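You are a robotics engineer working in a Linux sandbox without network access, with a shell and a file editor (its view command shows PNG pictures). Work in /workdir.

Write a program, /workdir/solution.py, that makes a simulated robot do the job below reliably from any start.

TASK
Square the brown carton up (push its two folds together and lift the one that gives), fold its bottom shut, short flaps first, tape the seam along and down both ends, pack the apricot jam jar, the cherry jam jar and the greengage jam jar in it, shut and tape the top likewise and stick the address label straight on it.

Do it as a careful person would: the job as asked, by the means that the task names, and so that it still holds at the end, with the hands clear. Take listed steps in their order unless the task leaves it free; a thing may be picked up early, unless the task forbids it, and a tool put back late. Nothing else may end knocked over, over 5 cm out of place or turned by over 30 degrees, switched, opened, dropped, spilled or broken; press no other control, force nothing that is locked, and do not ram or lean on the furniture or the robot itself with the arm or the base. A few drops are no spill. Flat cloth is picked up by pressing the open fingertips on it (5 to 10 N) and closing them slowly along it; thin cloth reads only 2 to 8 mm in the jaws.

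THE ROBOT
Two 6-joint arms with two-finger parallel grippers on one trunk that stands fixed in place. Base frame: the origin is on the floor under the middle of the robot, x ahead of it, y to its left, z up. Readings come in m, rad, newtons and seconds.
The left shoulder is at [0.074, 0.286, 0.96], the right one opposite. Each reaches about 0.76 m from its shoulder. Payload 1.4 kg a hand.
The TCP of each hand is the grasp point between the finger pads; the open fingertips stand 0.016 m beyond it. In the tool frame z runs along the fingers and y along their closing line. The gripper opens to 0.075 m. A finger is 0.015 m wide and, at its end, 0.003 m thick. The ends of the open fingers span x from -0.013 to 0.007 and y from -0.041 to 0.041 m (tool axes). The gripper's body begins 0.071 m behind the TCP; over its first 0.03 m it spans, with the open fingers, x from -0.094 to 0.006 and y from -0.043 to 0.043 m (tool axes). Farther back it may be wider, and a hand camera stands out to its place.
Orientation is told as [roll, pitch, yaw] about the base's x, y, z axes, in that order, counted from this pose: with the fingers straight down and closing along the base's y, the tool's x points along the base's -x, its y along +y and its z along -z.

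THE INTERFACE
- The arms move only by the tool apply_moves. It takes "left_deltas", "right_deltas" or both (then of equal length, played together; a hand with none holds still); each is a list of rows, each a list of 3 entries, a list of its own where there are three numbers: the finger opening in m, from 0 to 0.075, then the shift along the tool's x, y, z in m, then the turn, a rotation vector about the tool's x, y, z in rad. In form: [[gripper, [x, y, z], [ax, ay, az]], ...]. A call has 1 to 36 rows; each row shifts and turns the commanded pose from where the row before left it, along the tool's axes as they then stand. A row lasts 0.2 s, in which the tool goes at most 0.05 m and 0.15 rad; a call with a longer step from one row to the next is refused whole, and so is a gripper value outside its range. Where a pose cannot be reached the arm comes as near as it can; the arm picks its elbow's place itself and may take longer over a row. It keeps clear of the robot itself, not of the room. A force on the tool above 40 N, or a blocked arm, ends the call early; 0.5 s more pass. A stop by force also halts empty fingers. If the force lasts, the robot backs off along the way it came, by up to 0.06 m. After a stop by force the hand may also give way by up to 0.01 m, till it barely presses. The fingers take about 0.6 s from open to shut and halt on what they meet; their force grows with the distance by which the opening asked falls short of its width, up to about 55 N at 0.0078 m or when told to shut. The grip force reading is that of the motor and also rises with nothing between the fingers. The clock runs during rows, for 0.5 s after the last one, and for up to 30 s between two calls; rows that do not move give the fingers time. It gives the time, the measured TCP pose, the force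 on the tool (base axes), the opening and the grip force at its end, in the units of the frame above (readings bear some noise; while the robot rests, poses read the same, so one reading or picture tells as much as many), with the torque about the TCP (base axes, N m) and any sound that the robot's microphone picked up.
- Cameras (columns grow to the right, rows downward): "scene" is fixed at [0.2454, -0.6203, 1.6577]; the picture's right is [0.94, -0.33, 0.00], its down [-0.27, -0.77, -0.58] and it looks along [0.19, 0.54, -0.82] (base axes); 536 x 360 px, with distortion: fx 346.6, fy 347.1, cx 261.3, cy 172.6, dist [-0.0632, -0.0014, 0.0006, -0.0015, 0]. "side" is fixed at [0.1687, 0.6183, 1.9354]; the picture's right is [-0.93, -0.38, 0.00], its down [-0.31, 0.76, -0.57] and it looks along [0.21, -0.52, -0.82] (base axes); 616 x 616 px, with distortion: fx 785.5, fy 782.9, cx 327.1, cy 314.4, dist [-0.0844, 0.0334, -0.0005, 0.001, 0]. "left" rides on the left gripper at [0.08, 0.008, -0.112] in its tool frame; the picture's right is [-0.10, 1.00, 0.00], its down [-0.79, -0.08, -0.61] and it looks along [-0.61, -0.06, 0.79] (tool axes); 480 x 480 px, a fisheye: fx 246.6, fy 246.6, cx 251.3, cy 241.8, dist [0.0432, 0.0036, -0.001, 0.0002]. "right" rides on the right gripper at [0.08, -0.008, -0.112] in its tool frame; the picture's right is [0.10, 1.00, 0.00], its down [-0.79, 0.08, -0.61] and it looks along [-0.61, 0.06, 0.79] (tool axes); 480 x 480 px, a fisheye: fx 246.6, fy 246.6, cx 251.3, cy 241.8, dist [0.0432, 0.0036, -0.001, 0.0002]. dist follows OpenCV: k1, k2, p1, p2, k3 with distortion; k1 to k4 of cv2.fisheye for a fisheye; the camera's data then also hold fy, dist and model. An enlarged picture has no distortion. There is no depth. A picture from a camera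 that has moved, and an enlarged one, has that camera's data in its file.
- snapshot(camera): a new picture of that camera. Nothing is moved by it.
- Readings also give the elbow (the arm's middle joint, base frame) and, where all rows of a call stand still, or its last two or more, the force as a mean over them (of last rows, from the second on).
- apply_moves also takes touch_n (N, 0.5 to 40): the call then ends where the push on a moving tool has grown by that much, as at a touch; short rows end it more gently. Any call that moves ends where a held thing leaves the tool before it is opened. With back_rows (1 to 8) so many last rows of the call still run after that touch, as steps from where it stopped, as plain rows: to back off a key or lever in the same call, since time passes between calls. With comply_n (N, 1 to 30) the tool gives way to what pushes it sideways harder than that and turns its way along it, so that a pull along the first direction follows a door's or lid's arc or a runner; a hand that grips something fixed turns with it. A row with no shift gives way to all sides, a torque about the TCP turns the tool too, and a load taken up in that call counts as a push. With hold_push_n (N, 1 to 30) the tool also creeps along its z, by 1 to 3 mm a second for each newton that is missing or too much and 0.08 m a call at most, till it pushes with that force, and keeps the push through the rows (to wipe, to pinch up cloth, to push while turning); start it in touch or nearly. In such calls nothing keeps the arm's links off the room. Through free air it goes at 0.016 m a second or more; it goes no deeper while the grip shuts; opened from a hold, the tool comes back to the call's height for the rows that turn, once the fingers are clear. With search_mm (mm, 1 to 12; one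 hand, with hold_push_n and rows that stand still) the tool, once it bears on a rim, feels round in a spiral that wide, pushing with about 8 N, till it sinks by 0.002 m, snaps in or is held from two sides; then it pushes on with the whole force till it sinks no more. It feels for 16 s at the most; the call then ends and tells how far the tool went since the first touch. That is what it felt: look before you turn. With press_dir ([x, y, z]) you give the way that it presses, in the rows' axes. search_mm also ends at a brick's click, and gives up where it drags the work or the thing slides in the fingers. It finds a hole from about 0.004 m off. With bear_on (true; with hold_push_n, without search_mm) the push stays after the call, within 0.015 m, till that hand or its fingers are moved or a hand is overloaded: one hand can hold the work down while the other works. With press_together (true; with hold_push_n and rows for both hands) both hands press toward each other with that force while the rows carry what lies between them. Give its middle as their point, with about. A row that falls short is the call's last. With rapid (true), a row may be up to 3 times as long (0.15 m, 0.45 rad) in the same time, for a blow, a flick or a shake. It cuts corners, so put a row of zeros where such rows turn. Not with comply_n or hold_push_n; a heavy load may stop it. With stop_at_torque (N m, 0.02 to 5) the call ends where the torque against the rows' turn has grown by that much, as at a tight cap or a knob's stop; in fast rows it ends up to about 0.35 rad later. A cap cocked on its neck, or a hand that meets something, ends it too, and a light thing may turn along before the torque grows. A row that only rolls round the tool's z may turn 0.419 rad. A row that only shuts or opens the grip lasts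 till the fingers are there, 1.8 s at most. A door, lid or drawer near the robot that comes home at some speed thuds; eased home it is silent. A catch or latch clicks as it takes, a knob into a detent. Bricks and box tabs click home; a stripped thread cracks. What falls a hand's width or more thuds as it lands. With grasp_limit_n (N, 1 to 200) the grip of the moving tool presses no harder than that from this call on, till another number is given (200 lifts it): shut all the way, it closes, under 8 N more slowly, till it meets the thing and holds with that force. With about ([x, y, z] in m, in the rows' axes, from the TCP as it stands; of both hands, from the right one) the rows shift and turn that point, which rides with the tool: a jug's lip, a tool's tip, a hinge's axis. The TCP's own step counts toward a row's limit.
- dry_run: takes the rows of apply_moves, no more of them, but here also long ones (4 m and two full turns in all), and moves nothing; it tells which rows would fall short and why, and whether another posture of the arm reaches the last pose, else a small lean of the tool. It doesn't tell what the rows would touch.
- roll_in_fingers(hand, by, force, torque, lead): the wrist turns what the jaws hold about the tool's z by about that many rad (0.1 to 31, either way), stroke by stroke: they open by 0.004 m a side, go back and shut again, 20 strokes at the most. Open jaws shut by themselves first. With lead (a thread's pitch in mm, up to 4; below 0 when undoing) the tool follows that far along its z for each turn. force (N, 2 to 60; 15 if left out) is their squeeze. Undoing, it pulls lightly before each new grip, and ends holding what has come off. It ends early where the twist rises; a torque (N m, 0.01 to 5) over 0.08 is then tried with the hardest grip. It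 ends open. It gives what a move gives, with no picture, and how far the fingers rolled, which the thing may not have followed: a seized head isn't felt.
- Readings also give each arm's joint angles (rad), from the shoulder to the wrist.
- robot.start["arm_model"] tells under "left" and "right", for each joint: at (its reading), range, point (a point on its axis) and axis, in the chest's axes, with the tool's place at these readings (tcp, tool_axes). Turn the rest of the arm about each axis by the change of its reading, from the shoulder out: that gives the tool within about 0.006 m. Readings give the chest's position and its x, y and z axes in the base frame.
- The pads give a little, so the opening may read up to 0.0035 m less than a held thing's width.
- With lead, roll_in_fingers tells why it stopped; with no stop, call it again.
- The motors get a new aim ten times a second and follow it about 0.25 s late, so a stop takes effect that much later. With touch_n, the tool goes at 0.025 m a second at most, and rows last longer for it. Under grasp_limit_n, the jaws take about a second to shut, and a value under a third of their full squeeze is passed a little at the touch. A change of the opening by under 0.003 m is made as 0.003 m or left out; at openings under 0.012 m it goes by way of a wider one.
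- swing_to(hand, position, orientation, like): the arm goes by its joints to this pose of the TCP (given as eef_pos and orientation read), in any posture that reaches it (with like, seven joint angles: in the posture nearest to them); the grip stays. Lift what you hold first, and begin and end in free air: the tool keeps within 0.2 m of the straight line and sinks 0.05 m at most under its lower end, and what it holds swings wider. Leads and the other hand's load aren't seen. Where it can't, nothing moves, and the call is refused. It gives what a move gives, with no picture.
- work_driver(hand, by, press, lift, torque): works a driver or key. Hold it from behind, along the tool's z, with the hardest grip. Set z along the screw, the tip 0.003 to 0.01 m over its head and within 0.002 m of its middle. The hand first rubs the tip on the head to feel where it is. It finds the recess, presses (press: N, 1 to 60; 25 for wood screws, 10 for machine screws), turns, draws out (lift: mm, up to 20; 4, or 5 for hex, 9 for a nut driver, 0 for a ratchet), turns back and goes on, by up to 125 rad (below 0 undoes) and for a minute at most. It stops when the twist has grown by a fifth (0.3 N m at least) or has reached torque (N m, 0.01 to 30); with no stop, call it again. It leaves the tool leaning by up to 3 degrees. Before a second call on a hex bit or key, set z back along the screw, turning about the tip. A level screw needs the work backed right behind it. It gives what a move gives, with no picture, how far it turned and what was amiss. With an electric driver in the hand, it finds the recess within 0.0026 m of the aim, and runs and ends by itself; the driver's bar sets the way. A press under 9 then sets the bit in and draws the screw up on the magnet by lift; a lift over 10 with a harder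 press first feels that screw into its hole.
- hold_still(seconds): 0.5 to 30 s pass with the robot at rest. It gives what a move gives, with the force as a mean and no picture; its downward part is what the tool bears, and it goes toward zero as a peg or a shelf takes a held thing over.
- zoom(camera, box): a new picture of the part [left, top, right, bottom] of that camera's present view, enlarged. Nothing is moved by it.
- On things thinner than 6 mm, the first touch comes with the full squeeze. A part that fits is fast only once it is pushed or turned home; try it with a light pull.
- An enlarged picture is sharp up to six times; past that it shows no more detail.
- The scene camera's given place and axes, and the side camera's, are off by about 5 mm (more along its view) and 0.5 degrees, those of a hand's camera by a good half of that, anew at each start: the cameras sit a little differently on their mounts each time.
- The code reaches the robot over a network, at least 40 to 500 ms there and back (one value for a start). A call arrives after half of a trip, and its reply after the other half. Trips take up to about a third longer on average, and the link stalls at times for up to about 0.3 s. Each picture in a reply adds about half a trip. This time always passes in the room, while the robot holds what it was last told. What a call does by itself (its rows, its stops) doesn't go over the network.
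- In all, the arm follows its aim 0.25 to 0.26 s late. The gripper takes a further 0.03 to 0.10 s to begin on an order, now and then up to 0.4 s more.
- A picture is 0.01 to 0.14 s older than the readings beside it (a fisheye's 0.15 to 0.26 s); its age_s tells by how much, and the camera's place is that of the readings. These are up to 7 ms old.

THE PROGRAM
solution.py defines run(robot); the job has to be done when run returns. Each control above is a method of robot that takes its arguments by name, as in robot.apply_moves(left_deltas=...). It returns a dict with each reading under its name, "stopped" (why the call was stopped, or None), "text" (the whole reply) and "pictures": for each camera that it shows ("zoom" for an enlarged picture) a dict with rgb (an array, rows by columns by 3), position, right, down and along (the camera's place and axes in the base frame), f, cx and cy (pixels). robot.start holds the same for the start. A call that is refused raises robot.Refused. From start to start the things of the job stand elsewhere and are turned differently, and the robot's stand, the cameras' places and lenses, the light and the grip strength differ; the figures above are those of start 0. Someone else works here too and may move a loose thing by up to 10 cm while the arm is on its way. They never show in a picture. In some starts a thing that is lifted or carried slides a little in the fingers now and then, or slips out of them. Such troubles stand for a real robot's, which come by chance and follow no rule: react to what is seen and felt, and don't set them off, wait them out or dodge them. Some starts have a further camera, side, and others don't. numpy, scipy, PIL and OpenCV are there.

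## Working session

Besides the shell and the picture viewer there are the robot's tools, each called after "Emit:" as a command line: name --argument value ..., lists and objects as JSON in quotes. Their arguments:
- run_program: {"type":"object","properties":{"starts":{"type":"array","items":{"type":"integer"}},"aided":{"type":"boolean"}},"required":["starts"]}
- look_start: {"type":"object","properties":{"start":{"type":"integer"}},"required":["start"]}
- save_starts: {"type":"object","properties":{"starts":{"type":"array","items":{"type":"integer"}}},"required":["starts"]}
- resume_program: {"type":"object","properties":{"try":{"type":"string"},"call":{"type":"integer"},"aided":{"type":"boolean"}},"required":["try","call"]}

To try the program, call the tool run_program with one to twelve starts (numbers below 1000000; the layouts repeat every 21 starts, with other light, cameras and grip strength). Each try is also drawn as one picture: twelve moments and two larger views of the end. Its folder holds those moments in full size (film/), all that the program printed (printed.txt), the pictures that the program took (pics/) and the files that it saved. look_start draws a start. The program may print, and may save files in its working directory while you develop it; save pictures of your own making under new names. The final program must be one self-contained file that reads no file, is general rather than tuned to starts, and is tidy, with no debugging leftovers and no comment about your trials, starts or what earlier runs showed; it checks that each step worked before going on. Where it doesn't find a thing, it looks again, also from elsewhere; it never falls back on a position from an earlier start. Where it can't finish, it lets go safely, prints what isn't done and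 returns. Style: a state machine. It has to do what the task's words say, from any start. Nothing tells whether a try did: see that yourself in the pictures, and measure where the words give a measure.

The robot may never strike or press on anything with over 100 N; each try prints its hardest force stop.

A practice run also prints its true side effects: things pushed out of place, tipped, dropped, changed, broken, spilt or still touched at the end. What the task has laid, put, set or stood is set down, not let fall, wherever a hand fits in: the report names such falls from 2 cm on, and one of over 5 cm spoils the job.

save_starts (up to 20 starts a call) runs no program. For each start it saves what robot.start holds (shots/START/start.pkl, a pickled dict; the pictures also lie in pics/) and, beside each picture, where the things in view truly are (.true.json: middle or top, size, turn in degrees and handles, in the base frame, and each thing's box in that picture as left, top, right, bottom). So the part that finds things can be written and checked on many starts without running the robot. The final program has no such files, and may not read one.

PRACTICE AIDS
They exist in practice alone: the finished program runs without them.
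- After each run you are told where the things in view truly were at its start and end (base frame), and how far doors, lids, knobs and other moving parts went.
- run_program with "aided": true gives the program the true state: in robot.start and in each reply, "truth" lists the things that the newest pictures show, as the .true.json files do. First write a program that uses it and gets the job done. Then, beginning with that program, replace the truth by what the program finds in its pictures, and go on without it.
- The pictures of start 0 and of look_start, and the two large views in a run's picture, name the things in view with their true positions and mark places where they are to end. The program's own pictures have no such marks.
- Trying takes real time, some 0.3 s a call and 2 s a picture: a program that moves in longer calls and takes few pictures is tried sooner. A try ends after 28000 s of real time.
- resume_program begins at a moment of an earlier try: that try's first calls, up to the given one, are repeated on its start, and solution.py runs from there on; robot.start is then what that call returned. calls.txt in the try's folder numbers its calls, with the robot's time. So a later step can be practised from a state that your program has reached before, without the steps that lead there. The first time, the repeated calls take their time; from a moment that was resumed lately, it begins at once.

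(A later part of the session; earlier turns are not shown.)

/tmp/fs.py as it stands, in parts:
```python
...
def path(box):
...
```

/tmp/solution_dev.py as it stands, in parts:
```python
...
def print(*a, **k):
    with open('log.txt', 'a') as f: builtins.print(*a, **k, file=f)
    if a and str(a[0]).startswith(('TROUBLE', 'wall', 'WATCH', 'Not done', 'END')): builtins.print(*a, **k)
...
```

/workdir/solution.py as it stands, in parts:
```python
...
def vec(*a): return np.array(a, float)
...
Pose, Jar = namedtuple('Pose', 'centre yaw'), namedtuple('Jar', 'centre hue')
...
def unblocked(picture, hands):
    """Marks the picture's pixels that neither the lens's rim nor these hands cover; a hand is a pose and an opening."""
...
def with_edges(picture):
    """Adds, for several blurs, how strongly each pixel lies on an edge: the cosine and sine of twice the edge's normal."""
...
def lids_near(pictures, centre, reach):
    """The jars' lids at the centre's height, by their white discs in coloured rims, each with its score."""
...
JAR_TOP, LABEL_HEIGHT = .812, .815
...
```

View /tmp/t.png

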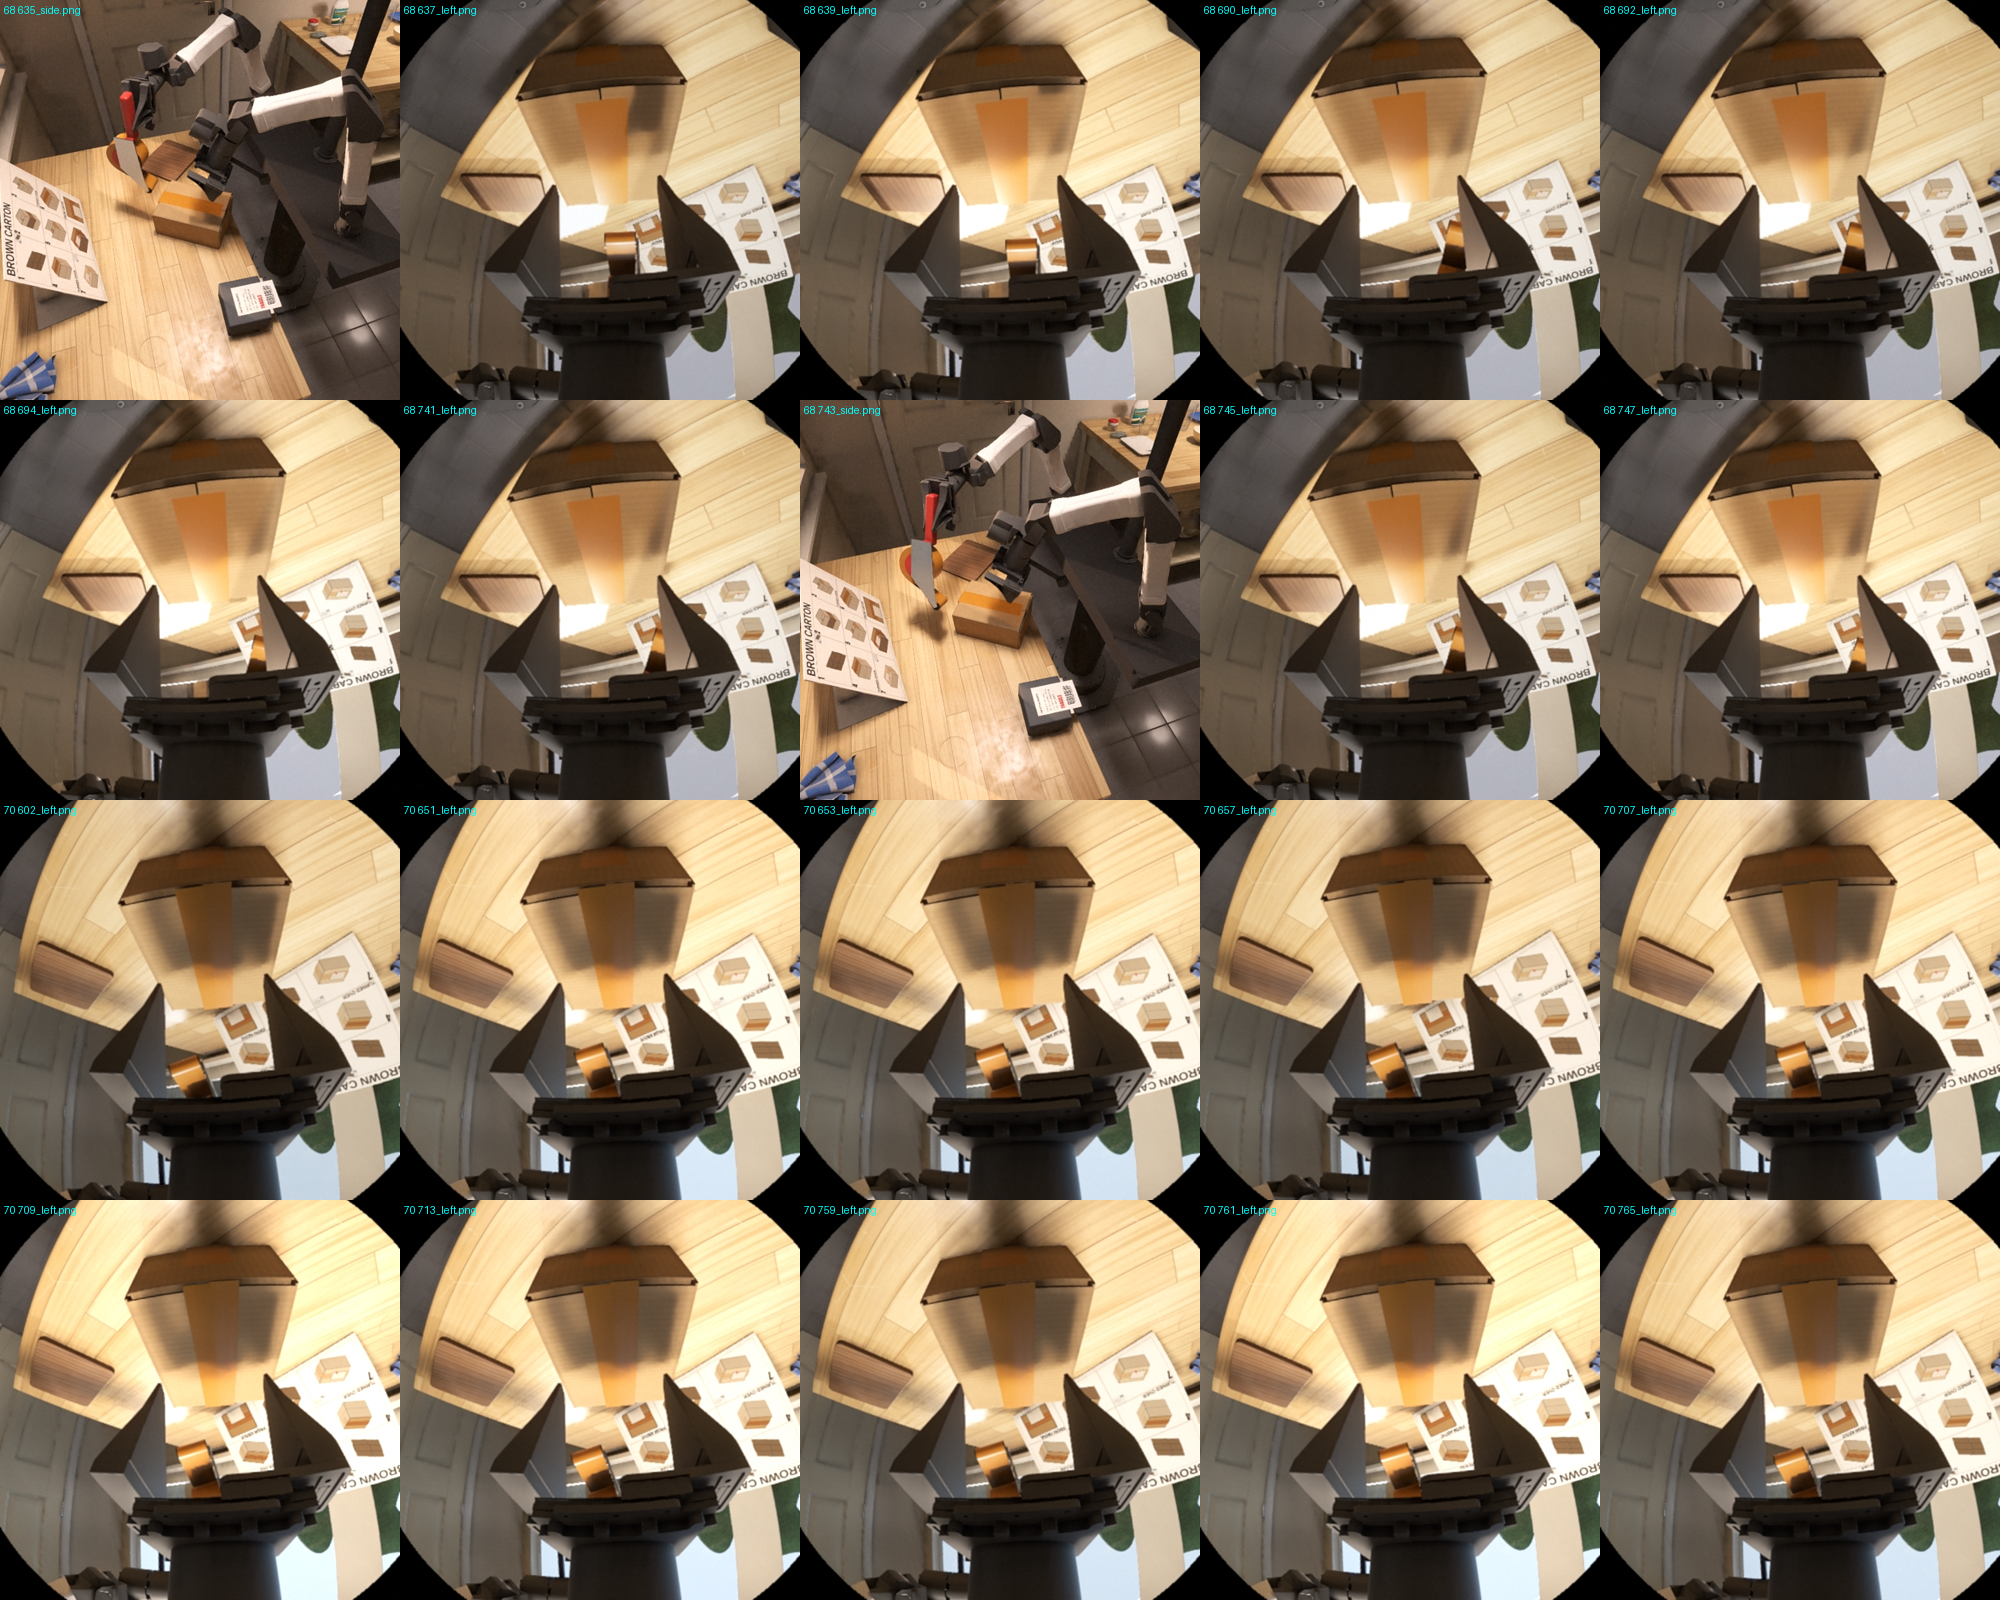

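View /tmp/j.png

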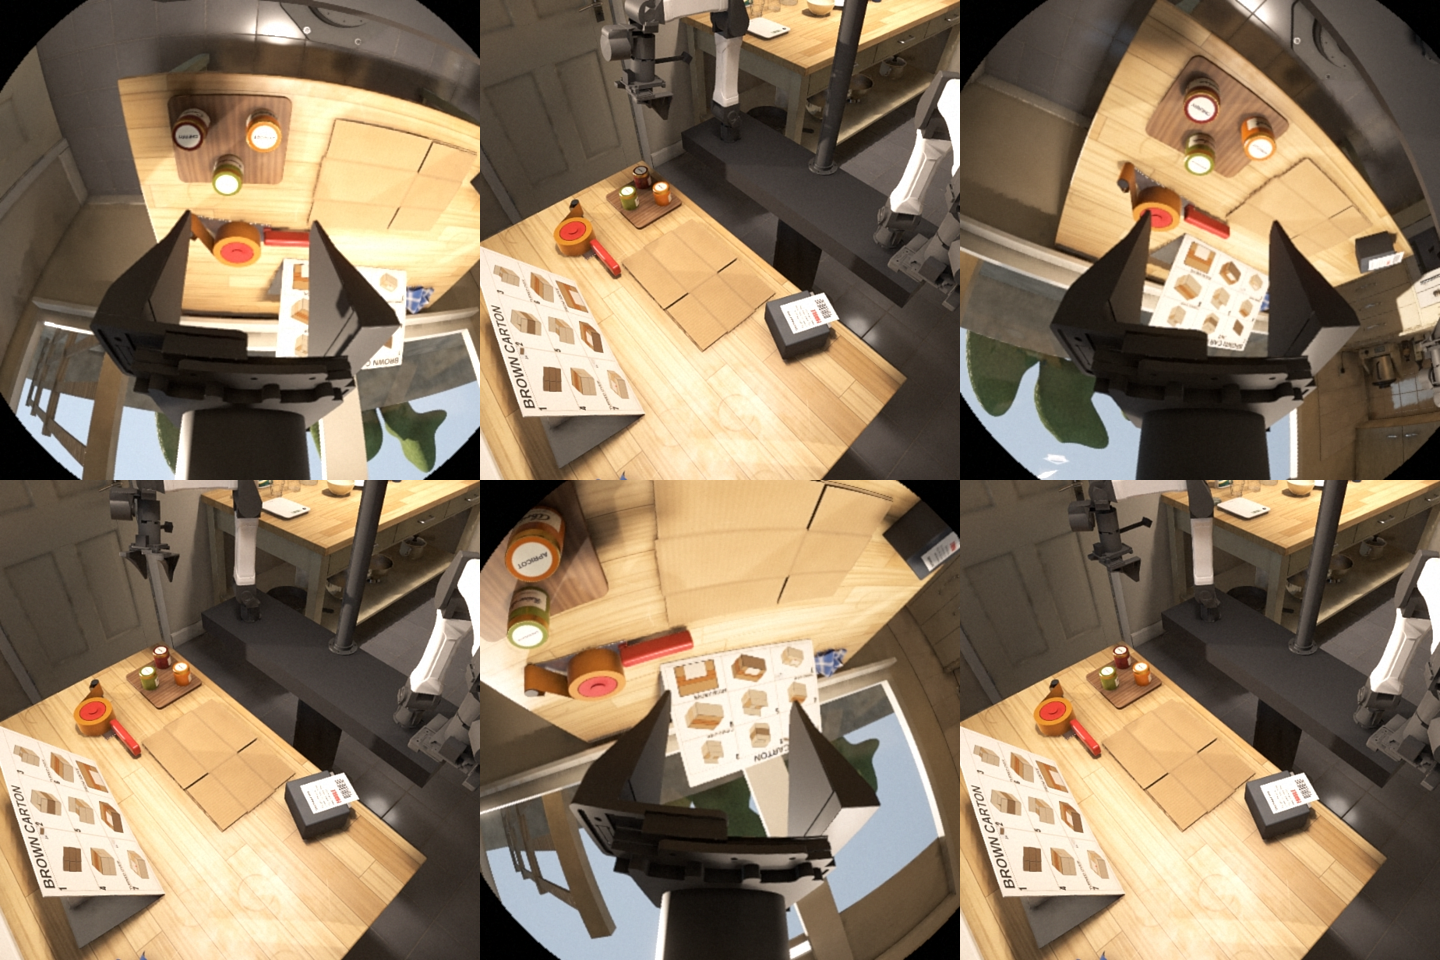

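```bash
cd /workdir && cat runs/100_start66/pics/026_right.json | tr -d '\n ' | cut -c1-600; echo; cat > /tmp/off.py <<'E'
import sys,json,glob,numpy as np
sys.path.insert(0,'/workdir')
from PIL import Image
from solution import *
def load(f):
    d=json.load(open(f[:-4]+'.json')); d={k:(np.array(v) if isinstance(v,list) else v) for k,v in d.items()}
    d['rgb']=np.array(Image.open(f).convert('RGB')); d['camera']=f[:-4].split('_')[-1]
    d['axes']=np.column_stack([d['right'],d['down'],d['along']]); d['q']=None
    return with_edges(unblocked(d,[]))
P='/workdir/runs/100_start66/pics/'
g=Pose(vec(.44,-.33,JAR_TOP),0)
for names in (['026_right'],['032_right'],['027_scene'],['028_side'],['026_right','027_scene','028_side'],['032_right','033_scene','034_side']):
    ps=[load(P+n+'.png') for n in names]
    print(names,[(round(s,2),np.round(j.centre[:2],3).tolist(),round(j.hue)) for s,j in lids_near(ps,g.centre,.21)[:5]])
E
timeout 60 python3 /tmp/off.py; grep -n "locate_tape(" -B14 -A16 solution.py | sed -n 34,110p | cut -c1-180
```

```text
{"position":[0.2044,-0.3172,1.1465],"right":[-0.0168,0.9995,-0.0267],"down":[0.6749,0.0309,0.7373],"along":[0.7377,-0.0056,-0.675],"f":246.6,"cx":251.3,"cy":241.8,"fy":246.6,"dist":[0.0432,0.0036,-0.001,0.0002],"model":"fisheye","age_s":0.205}

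['026_right'] [(0.68, [0.431, -0.363], 47), (0.67, [0.347, -0.307], 31), (0.54, [0.347, -0.417], 14), (0.34, [0.207, -0.293], 29), (0.32, [0.667, -0.237], 30)]
['032_right'] [(0.62, [0.343, -0.299], 31), (0.6, [0.427, -0.353], 43), (0.59, [0.347, -0.407], 14), (0.34, [0.669, -0.123], 29), (0.29, [0.659, -0.183], 28)]
['027_scene'] [(0.45, [0.341, -0.305], 31), (0.42, [0.425, -0.361], 44), (0.38, [0.341, -0.413], 26), (0.28, [0.345, -0.097], 33), (0.27, [0.581, -0.097], 31)]
['028_side'] [(0.61, [0.431, -0.345], 45), (0.58, [0.347, -0.291], 28), (0.39, [0.349, -0.401], 26), (0.16, [0.295, -0.097], 28)]
['026_right', '027_scene', '028_side'] [(0.4, [0.347, -0.307], 29), (0.39, [0.429, -0.363], 40), (0.3, [0.345, -0.417], 25), (0.21, [0.207, -0.293], 28), (0.18, [0.591, -0.099], 33)]
['032_right', '033_scene', '034_side'] [(0.45, [0.343, -0.299], 31), (0.38, [0.427, -0.353], 41), (0.33, [0.347, -0.405], 18), (0.24, [0.673, -0.121], 35), (0.18, [0.673, -0.175], 33)]
1415-        attempt = self.attempt('tape the ' + self.end, 7)
1416-        self.aside, self.rise, self.trim = 0., 0., NONE
1417-
1418-        def ready(box):
1419-            return dict(left=[straddle(box, .075, .1).but(box.way(-.03, .01, 0), by_joints=True), straddle(box, .075, .075)],
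1420-                        right=[self.roller(box, .14, .085, 4).but(-box.w * .04, by_joints=True), self.roller(box, .135, .06, 2)])
1421-
1422-        box = self.box = self.close_in(BOX, self.box.but(skew=0), ('left',), ready, plays=(0, 0, 45, 45))
1423-        if (min(box.angles[2:]) < 28 or self.strayed(box)) and attempt < 2 and self.held is None:
1424-            self.move(left=straddle(box, .075, .1).but(box.e * -.05), right=self.gun_apart(self.spot.but(seam=box.seam + .02)))
1425-            return 'crease_long'
1426-        for h in .06, .085:
1427-            self.move(right=self.roller(box, .135, h, 2))
1428:            score, offset = locate_tape(self.picture('left'), self.right.at(ROLLER) + Z * .01, box.w, Z, .04)
1429-            if score > .2:
1430-                self.aside = -offset
1431-                break
1432-        return 'shut_flaps' if self.carries(GUN_WIDTHS) else 'fetch_gun'
1433-
1434-    def shut_flaps(self):
1435-        """The left hand presses both long flaps down, meeting them both at once. If it sinks in past a flap, that is creased again;
1436-        if they jam, the folding begins anew."""
1437-        box = self.box
1438-        left, right = (rad(min(angle, 80)) for angle in box.angles[2:])
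1439-        middle = box.w * np.clip(.038 * math.sin(right - left) / math.sin(right + left), -.015, .015)
1440-        self.move(left=straddle(box, .075, .065).but(middle), speed=.15)
1441-        self.settle('left')
1442-        self.move(left=[straddle(box, .075, h, down).but(middle) for h, down in ((.034, 1), (.025, 6), (.014, 14), (0, 20))], speed=.05)
1443-        held = straddle(box, .054, 0, 20).but(middle / 2)
1444-        self.move(left=held, rest=2)
--
1572-        self.move(left=self.left.aim.but(box.way(-.02, .03, .02)), right=self.roller(box, .14, .085, 4))
1573-        self.box = box.but(angles=(88, 88, 52, 52))
1574-        return 'aim_gun'
1575-
1576-    def check_tape(self):
1577-        """Looks whether the tape has come along the seam to the near edge and down that end."""
1578-        def apart(box):
1579-            return dict(left=facing('left', box.at(-.1, 0, .14), box.centre, .6), right=self.gun_apart(box))
1580-
1581-        box = self.box = self.close_in(BOX, self.box, ('left',), apart)
1582-        picture = self.picture('left')
1583-        strips = (box.at(-.075, 0, .002), box.w, box.e, .05), (box.at(-LONG - .002, 0, -.028), box.w, Z, .016)
1584-        if not self.carries(GUN_WIDTHS):
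1585-            return 'fetch_gun'
1586:        if min(locate_tape(picture, *strip)[0] for strip in strips) < .08:
1587-            return 'aim_gun'
1588-        self.done('tape the ' + self.end)
1589-        return 'return_gun'
1590-
1591-    def return_gun(self):
1592-        """Lays the gun down where it was."""
1593-        self.held = None
1594-        self.put_back()
1595-        if GUN.locate(self.look('right'), self.gun, .05)[0] < GUN.least:
1596-            print('The tape gun is laid down, but not seen in its place.')
1597-        return 'tip_over' if self.end == 'bottom' else 'fetch_label'
1598-
1599-    def on_its_end(self, box):
1600-        """Finds the carton, and tells whether it stands on its end rather than like that box."""
1601-        pictures, tipped = self.peer(self.spot, *HANDS), Box(self.spot.at(.02, 0), self.spot.yaw, SEAM_ON_END)
1602-        on_end = TIPPED.locate(pictures, tipped, .1)[0] > BOX.locate(pictures, box, .1)[0]
```

```bash
cd /workdir && python3 - <<'E'
from PIL import Image, ImageDraw
import glob
W=Image.new('RGB',(330*6,330*6))
for r,s in enumerate([63,65,67,69,71,72]):
    fs=sorted(glob.glob(f'runs/100_start{s}/pics/*.png'))
    L=[f for f in fs if 'left' in f][-5:]; R=[f for f in fs if 'right' in f][-2:]; F=[f for f in fs if 'scene' in f][-1:]
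    for i,f in enumerate(L[:3]+R+F):
        im=Image.open(f).convert('RGB'); im.thumbnail((330,330))
        ImageDraw.Draw(im).text((4,4),f'{s} '+f.split('/')[-1],fill='cyan')
        W.paste(im,(i*330,r*330))
W.save('/tmp/t.png')
E
```

```text
(no output)
```

View /tmp/t.png

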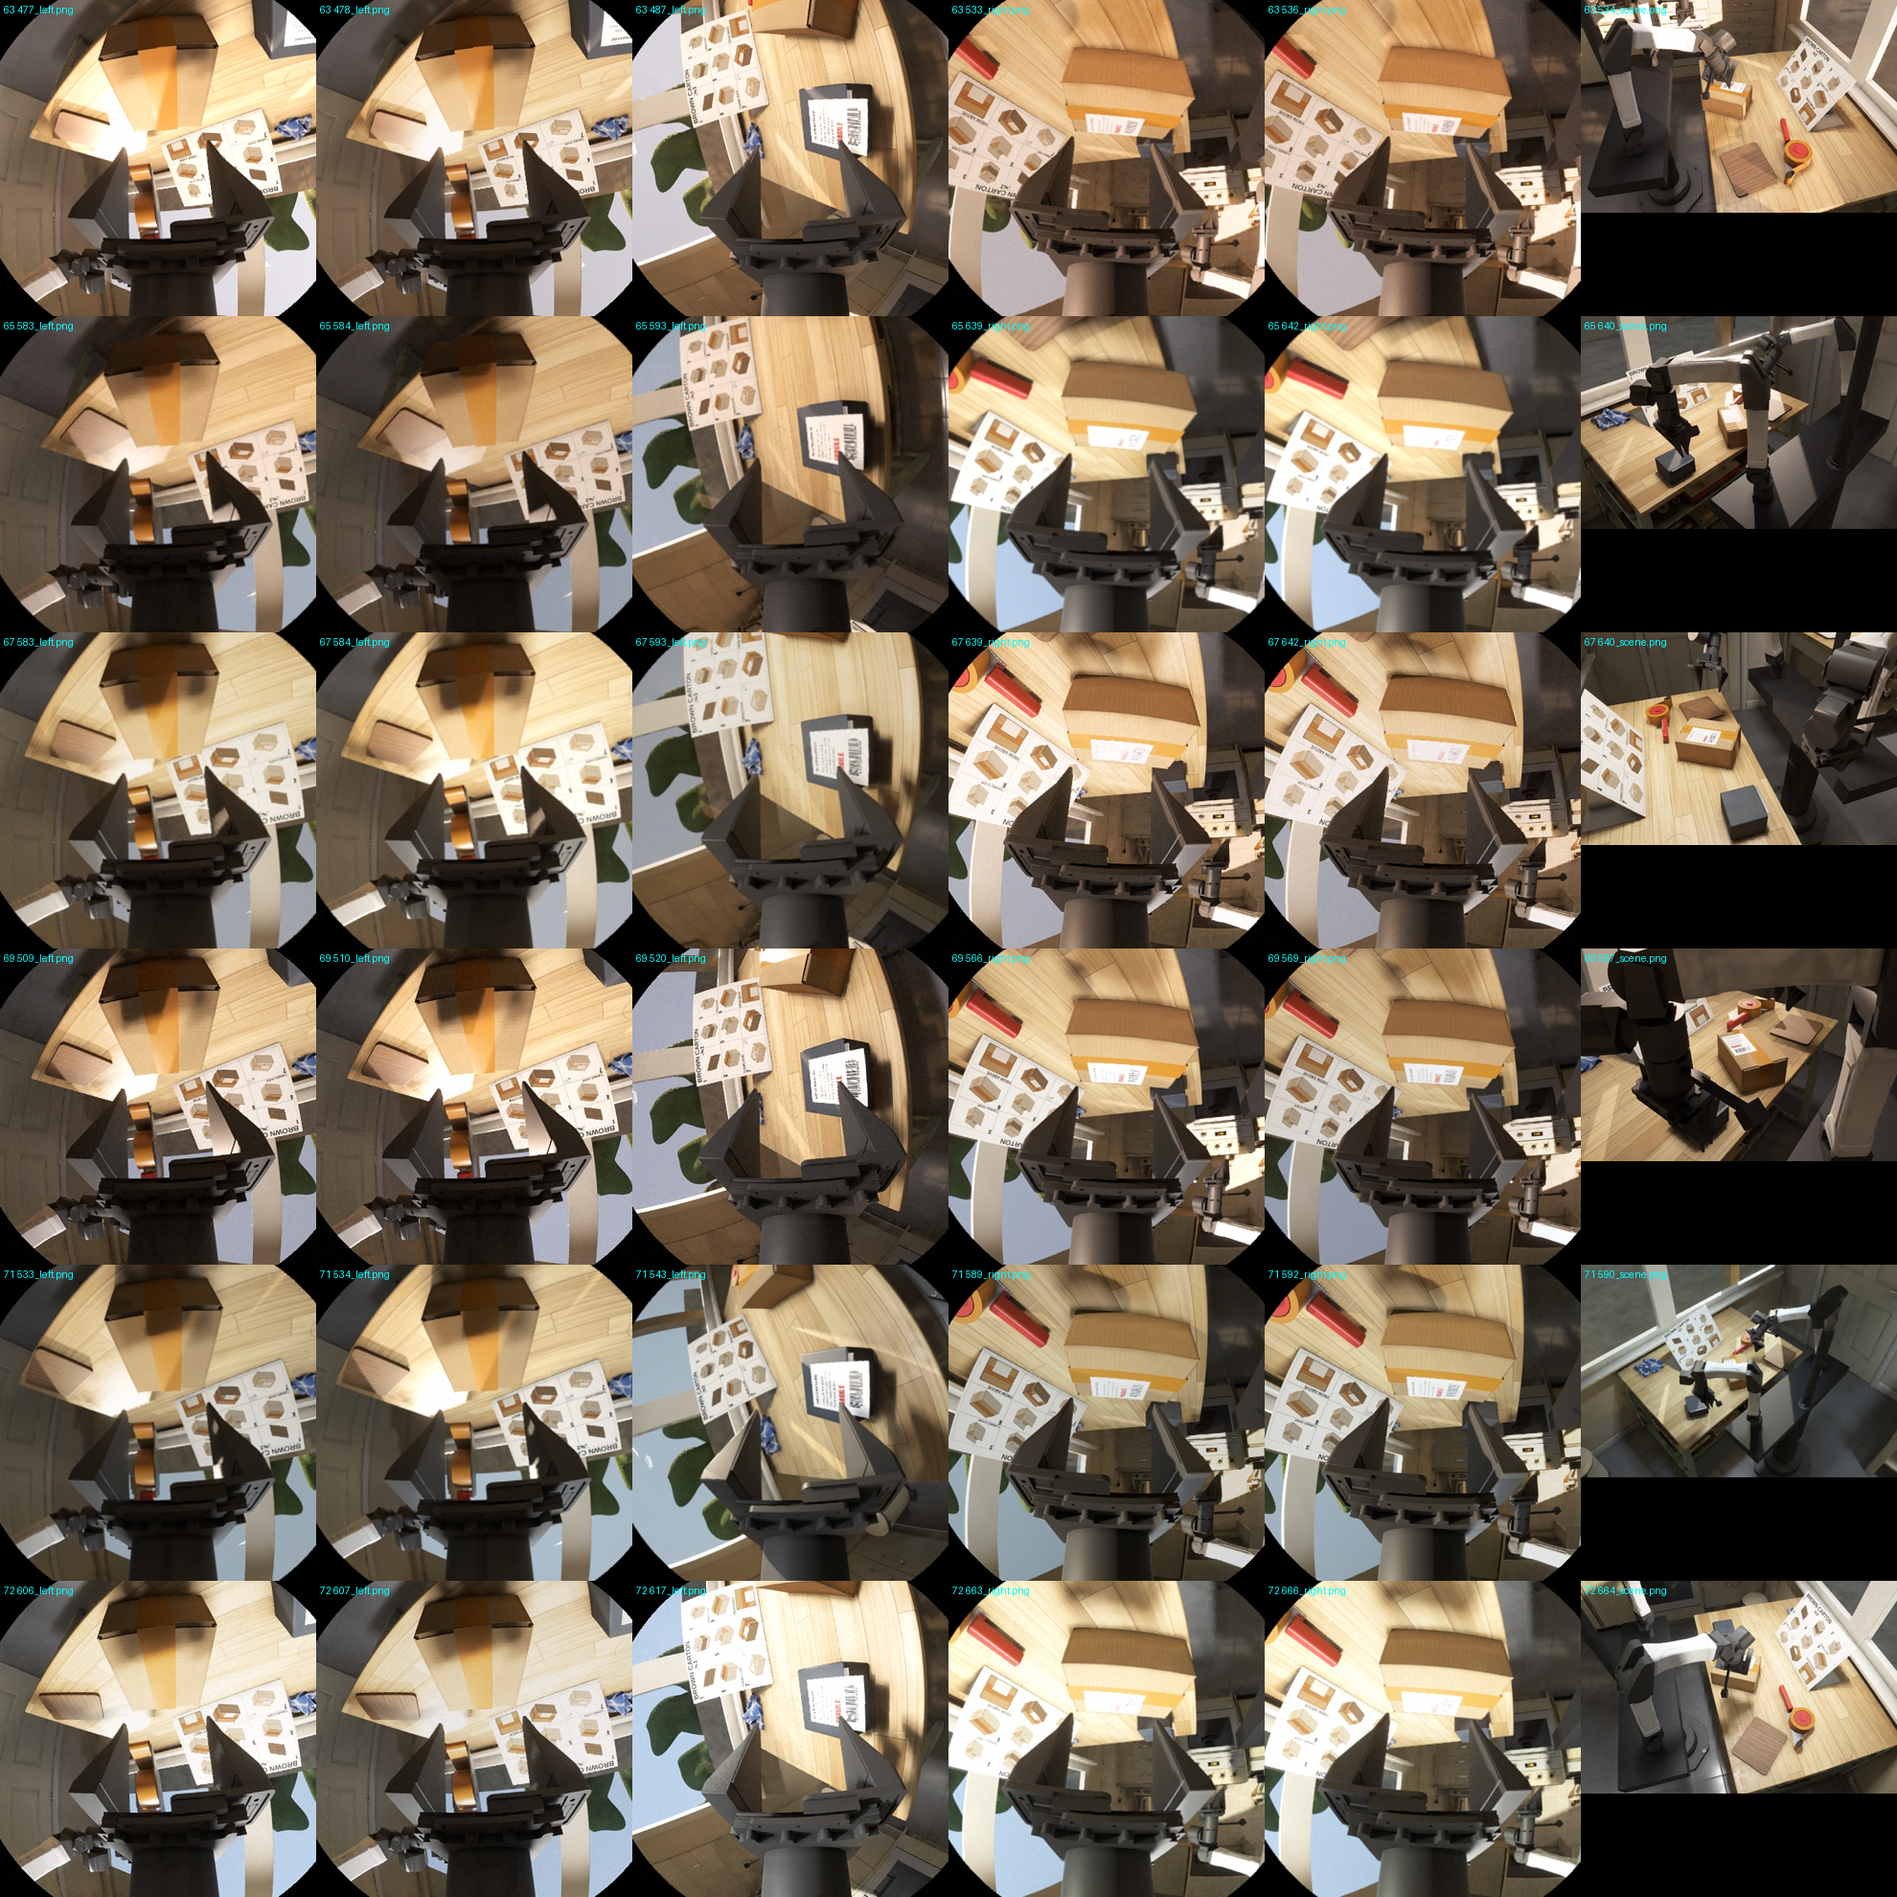

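```bash
cd /workdir && grep -n "except Trouble\|except (Trouble" solution.py; grep -n "def attempt" -A10 solution.py | cut -c1-170; grep -n "def fetch_gun" -A22 solution.py | cut -c1-170; grep -n "def put_back" -A22 solution.py | cut -c1-170; sed -n '1412,1415p;1445,1470p;1560,1574p' solution.py | cut -c1-170; grep -n "return 'aim_gun'\|self.held" solution.py | cut -c1-150
python3 - <<'E'
from PIL import Image, ImageDraw
import glob,json,sys,numpy as np,cv2
ends={63:(.476,.021),65:(.493,.025),67:(.505,.04),69:(.493,.008),71:(.47,.093),72:(.493,.016)}
W=Image.new('RGB',(300*6,300*4))
for c,(s,(x,y)) in enumerate(ends.items()):
    fs=sorted(glob.glob(f'runs/100_start{s}/pics/*.png'))
    pick=[f for f in fs if 'scene' in f][-2:]+[f for f in fs if 'side' in f][-2:]
    for r,f in enumerate(pick):
        d=json.load(open(f[:-4]+'.json')); p=np.array([x+.05,y-.06,.80])-d['position']
        z=p@d['along']; u=d['f']*(p@d['right'])/z+d['cx']; v=d['f']*(p@d['down'])/z+d['cy']; h=d['f']*.14/z
        im=Image.open(f).convert('RGB').crop((int(u-h),int(v-h),int(u+h),int(v+h))).resize((300,300),Image.LANCZOS)
        ImageDraw.Draw(im).text((4,4),f'{s} '+f.split('/')[-1],fill='cyan'); W.paste(im,(c*300,r*300))
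W.save('/tmp/t.png')
E
```

```text
1161:        except Trouble:
1784:    except (Trouble, robot.Refused) as trouble:
1049:    def attempt(self, what, most):
1050-        """Counts the attempts at a step, from 0, and gives up after the last."""
1051-        count = self.attempts[what] = self.attempts.get(what, -1) + 1
1052-        if count >= most:
1053-            raise Trouble('could not ' + what)
1054-        return count
1055-
1056-    def done(self, task):
1057-        self.undone = [other for other in self.undone if other != task]
1058-
1059-    def survey(self):
1386:    def fetch_gun(self):
1387-        """Picks the tape gun up by its handle; one that lies too far off to settle in the jaws is first swung nearer."""
1388-        self.attempt('pick up the tape gun for the ' + self.end, 5)
1389-
1390-        def handle(gun):
1391-            aim = Aim(vec(*gun.centre[:2], TABLE + .025), frame(-Z, x=rz(gun.yaw) @ X), .06)
1392-            return leaning('right', aim, aim.R[:, 0])
1393-
1394-        self.gun = self.close_in(GUN, self.gun, ('right',),
1395-                                 lambda gun: dict(right=[raised(handle(gun), .19).but(by_joints=True), raised(handle(gun), .09)]))
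1396-        grip = handle(self.gun)
1397-        self.grasp(grip)
1398-        if self.right.width > GUN_WIDTHS[1]:
1399-            grip = grip.but(point=ROLLER).but(R=rz(.16) @ grip.R).but(point=NONE)
1400-            self.move(right=grip.but(grip=0), speed=.06, rest=1)
1401-            self.gun = Pose(vec(*self.right.p[:2], TABLE), self.gun.yaw + .16)
1402-        return 'aim_gun' if self.lift(grip, GUN_WIDTHS, GUN_LOAD) else 'fetch_gun'
1403-
1404-    def roller(self, box, s, h, lean, force=NONE):
1405-        """The right hand with the gun's roller over the seam's line and its handle leaning that many degrees ahead."""
1406-        R = rz(box.yaw + math.pi / 2) @ rx(-rad(lean)) @ np.column_stack([-Z, Y, X])
1407-        return Aim(box.at(s, self.aside, h + self.rise), R, 0, force, ROLLER)
1408-
1375:    def put_back(self):
1376-        """Sets what the right hand carries down where it was first taken from."""
1377-        grip, self.taken_at = self.taken_at, None
1378-        self.move(right=[raised(grip, .19).but(by_joints=True), raised(grip, .11), raised(grip, .03)], speed=.2)
1379-        self.move(right=grip.but(Z * .004), speed=.05)
1380-        self.right.load = None
1381-        self.move(right=grip, speed=.05)
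1382-        opening = min(self.right.width + .028, .075)
1383-        self.move(right=grip.but(grip=opening), rest=2)
1384-        self.move(right=[aim.but(grip=opening) for aim in (grip.but(grip.R[:, 2] * -.04), raised(grip, .11))], speed=.12)
1385-
1386-    def fetch_gun(self):
1387-        """Picks the tape gun up by its handle; one that lies too far off to settle in the jaws is first swung nearer."""
1388-        self.attempt('pick up the tape gun for the ' + self.end, 5)
1389-
1390-        def handle(gun):
1391-            aim = Aim(vec(*gun.centre[:2], TABLE + .025), frame(-Z, x=rz(gun.yaw) @ X), .06)
1392-            return leaning('right', aim, aim.R[:, 0])
1393-
1394-        self.gun = self.close_in(GUN, self.gun, ('right',),
1395-                                 lambda gun: dict(right=[raised(handle(gun), .19).but(by_joints=True), raised(handle(gun), .09)]))
1396-        grip = handle(self.gun)
1397-        self.grasp(grip)

    def aim_gun(self):
        """Brings the gun to the far end and sees from the near one how far its roller is off the seam's line."""
        attempt = self.attempt('tape the ' + self.end, 7)
        height = self.left.miss()[2]
        sunk = height < -.0095 and self.held is None and self.attempts['tape the ' + self.end] < 3
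        if height < .018 and not sunk:
            self.box, self.held = box.but(angles=SHUT), held
            return 'feel_top'
        self.move(left=[straddle(box, .054, .04).but(middle), straddle(box, .075, .1).but(box.way(-.03, .03, 0))], right=self.gun_apart(box), speed=.12)
        if sunk:
            return 'crease_long'
        self.held = None
        self.put_back()
        self.refind(box.but(angles=(48, 48, 20, 20)), plays=(0, 0, 45, 45))
        return 'fold_short'

    def rolled_to(self):
        """Where the roller is, in the carton's axes."""
        return self.box.Q.T @ (self.right.at(ROLLER) - self.box.at(0, 0, self.rise))

    def feel_top(self):
        """Sets the roller down beside the seam, where no tape comes off, to feel how high the carton's top is."""
        def beside(s, h, down=0):
            return self.roller(self.box, s, h, 0, -Z * down).but(self.box.w * -.036)

        self.move(right=[beside(.1, .055), beside(.08, .04)], speed=.12)
        self.move(right=[beside(.08, .012, 1), beside(.08, .008, 5)], speed=.05, rest=1)
        self.rise = np.clip(self.rolled_to()[2] - RADIUS + .002, -.02, .02)
        self.move(right=[beside(.08, .04), self.roller(self.box, .125, .04, 3)], speed=.12)
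            self.roll(-.05, RADIUS, 36, 0, 9)
            return 'tape_near_end'
        self.move(right=[*clear, self.roller(box, -.09, .06, 10).but(box.w * -.07)],
                  left=[steady(box, .055, 0, 8), steady(box, .055, 0, 3), steady(box, .08, .05)], speed=.12)
        return 'check_tape'

    def back_off(self):
        """Takes both hands off the carton when the gun has left its track."""
        box, (s, _, h) = self.box, self.rolled_to()
        clear = self.right.aim.but(force=NONE, point=ROLLER).but(p=box.at(s + .02 * np.sign(s) * (h < 0), self.aside, h + self.rise + .01))
        self.move(right=[clear, clear.but(Z * (.075 - h))], speed=.08)
        self.move(left=[self.held.but(force=-Z * 3), self.held.but(Z * .06, force=NONE)], speed=.08)
        self.move(left=self.left.aim.but(box.way(-.02, .03, .02)), right=self.roller(box, .14, .085, 4))
        self.box = box.but(angles=(88, 88, 52, 52))
        return 'aim_gun'
1045:        self.taken_at = self.held = self.slant = self.lean = None
1350:        return 'aim_gun' if self.right.load else 'fetch_gun'
1402:        return 'aim_gun' if self.lift(grip, GUN_WIDTHS, GUN_LOAD) else 'fetch_gun'
1423:        if (min(box.angles[2:]) < 28 or self.strayed(box)) and attempt < 2 and self.held is None:
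1446:        sunk = height < -.0095 and self.held is None and self.attempts['tape the ' + self.end] < 3
1448:            self.box, self.held = box.but(angles=SHUT), held
1453:        self.held = None
1477:        stopped = self.move(right=aim.but(box.Q @ (self.trim * free)), left=self.held.but(force=self.held.force + box.e * push * .7), speed=.05)
1524:        lifted = self.held.but(box.way(-.03, 0, .03), force=NONE)
1525:        self.move(left=[self.held.but(force=-Z * 3), lifted, lifted.but(box.way(0, .07, .01), R=rotv(-box.e * .5) @ lifted.R),
1527:        self.held = steady(box, .055, 0, 14)
1528:        self.move(left=[steady(box, .055, 0, 3), self.held], speed=.06)
1571:        self.move(left=[self.held.but(force=-Z * 3), self.held.but(Z * .06, force=NONE)], speed=.08)
1574:        return 'aim_gun'
1587:            return 'aim_gun'
1593:        self.held = None
```

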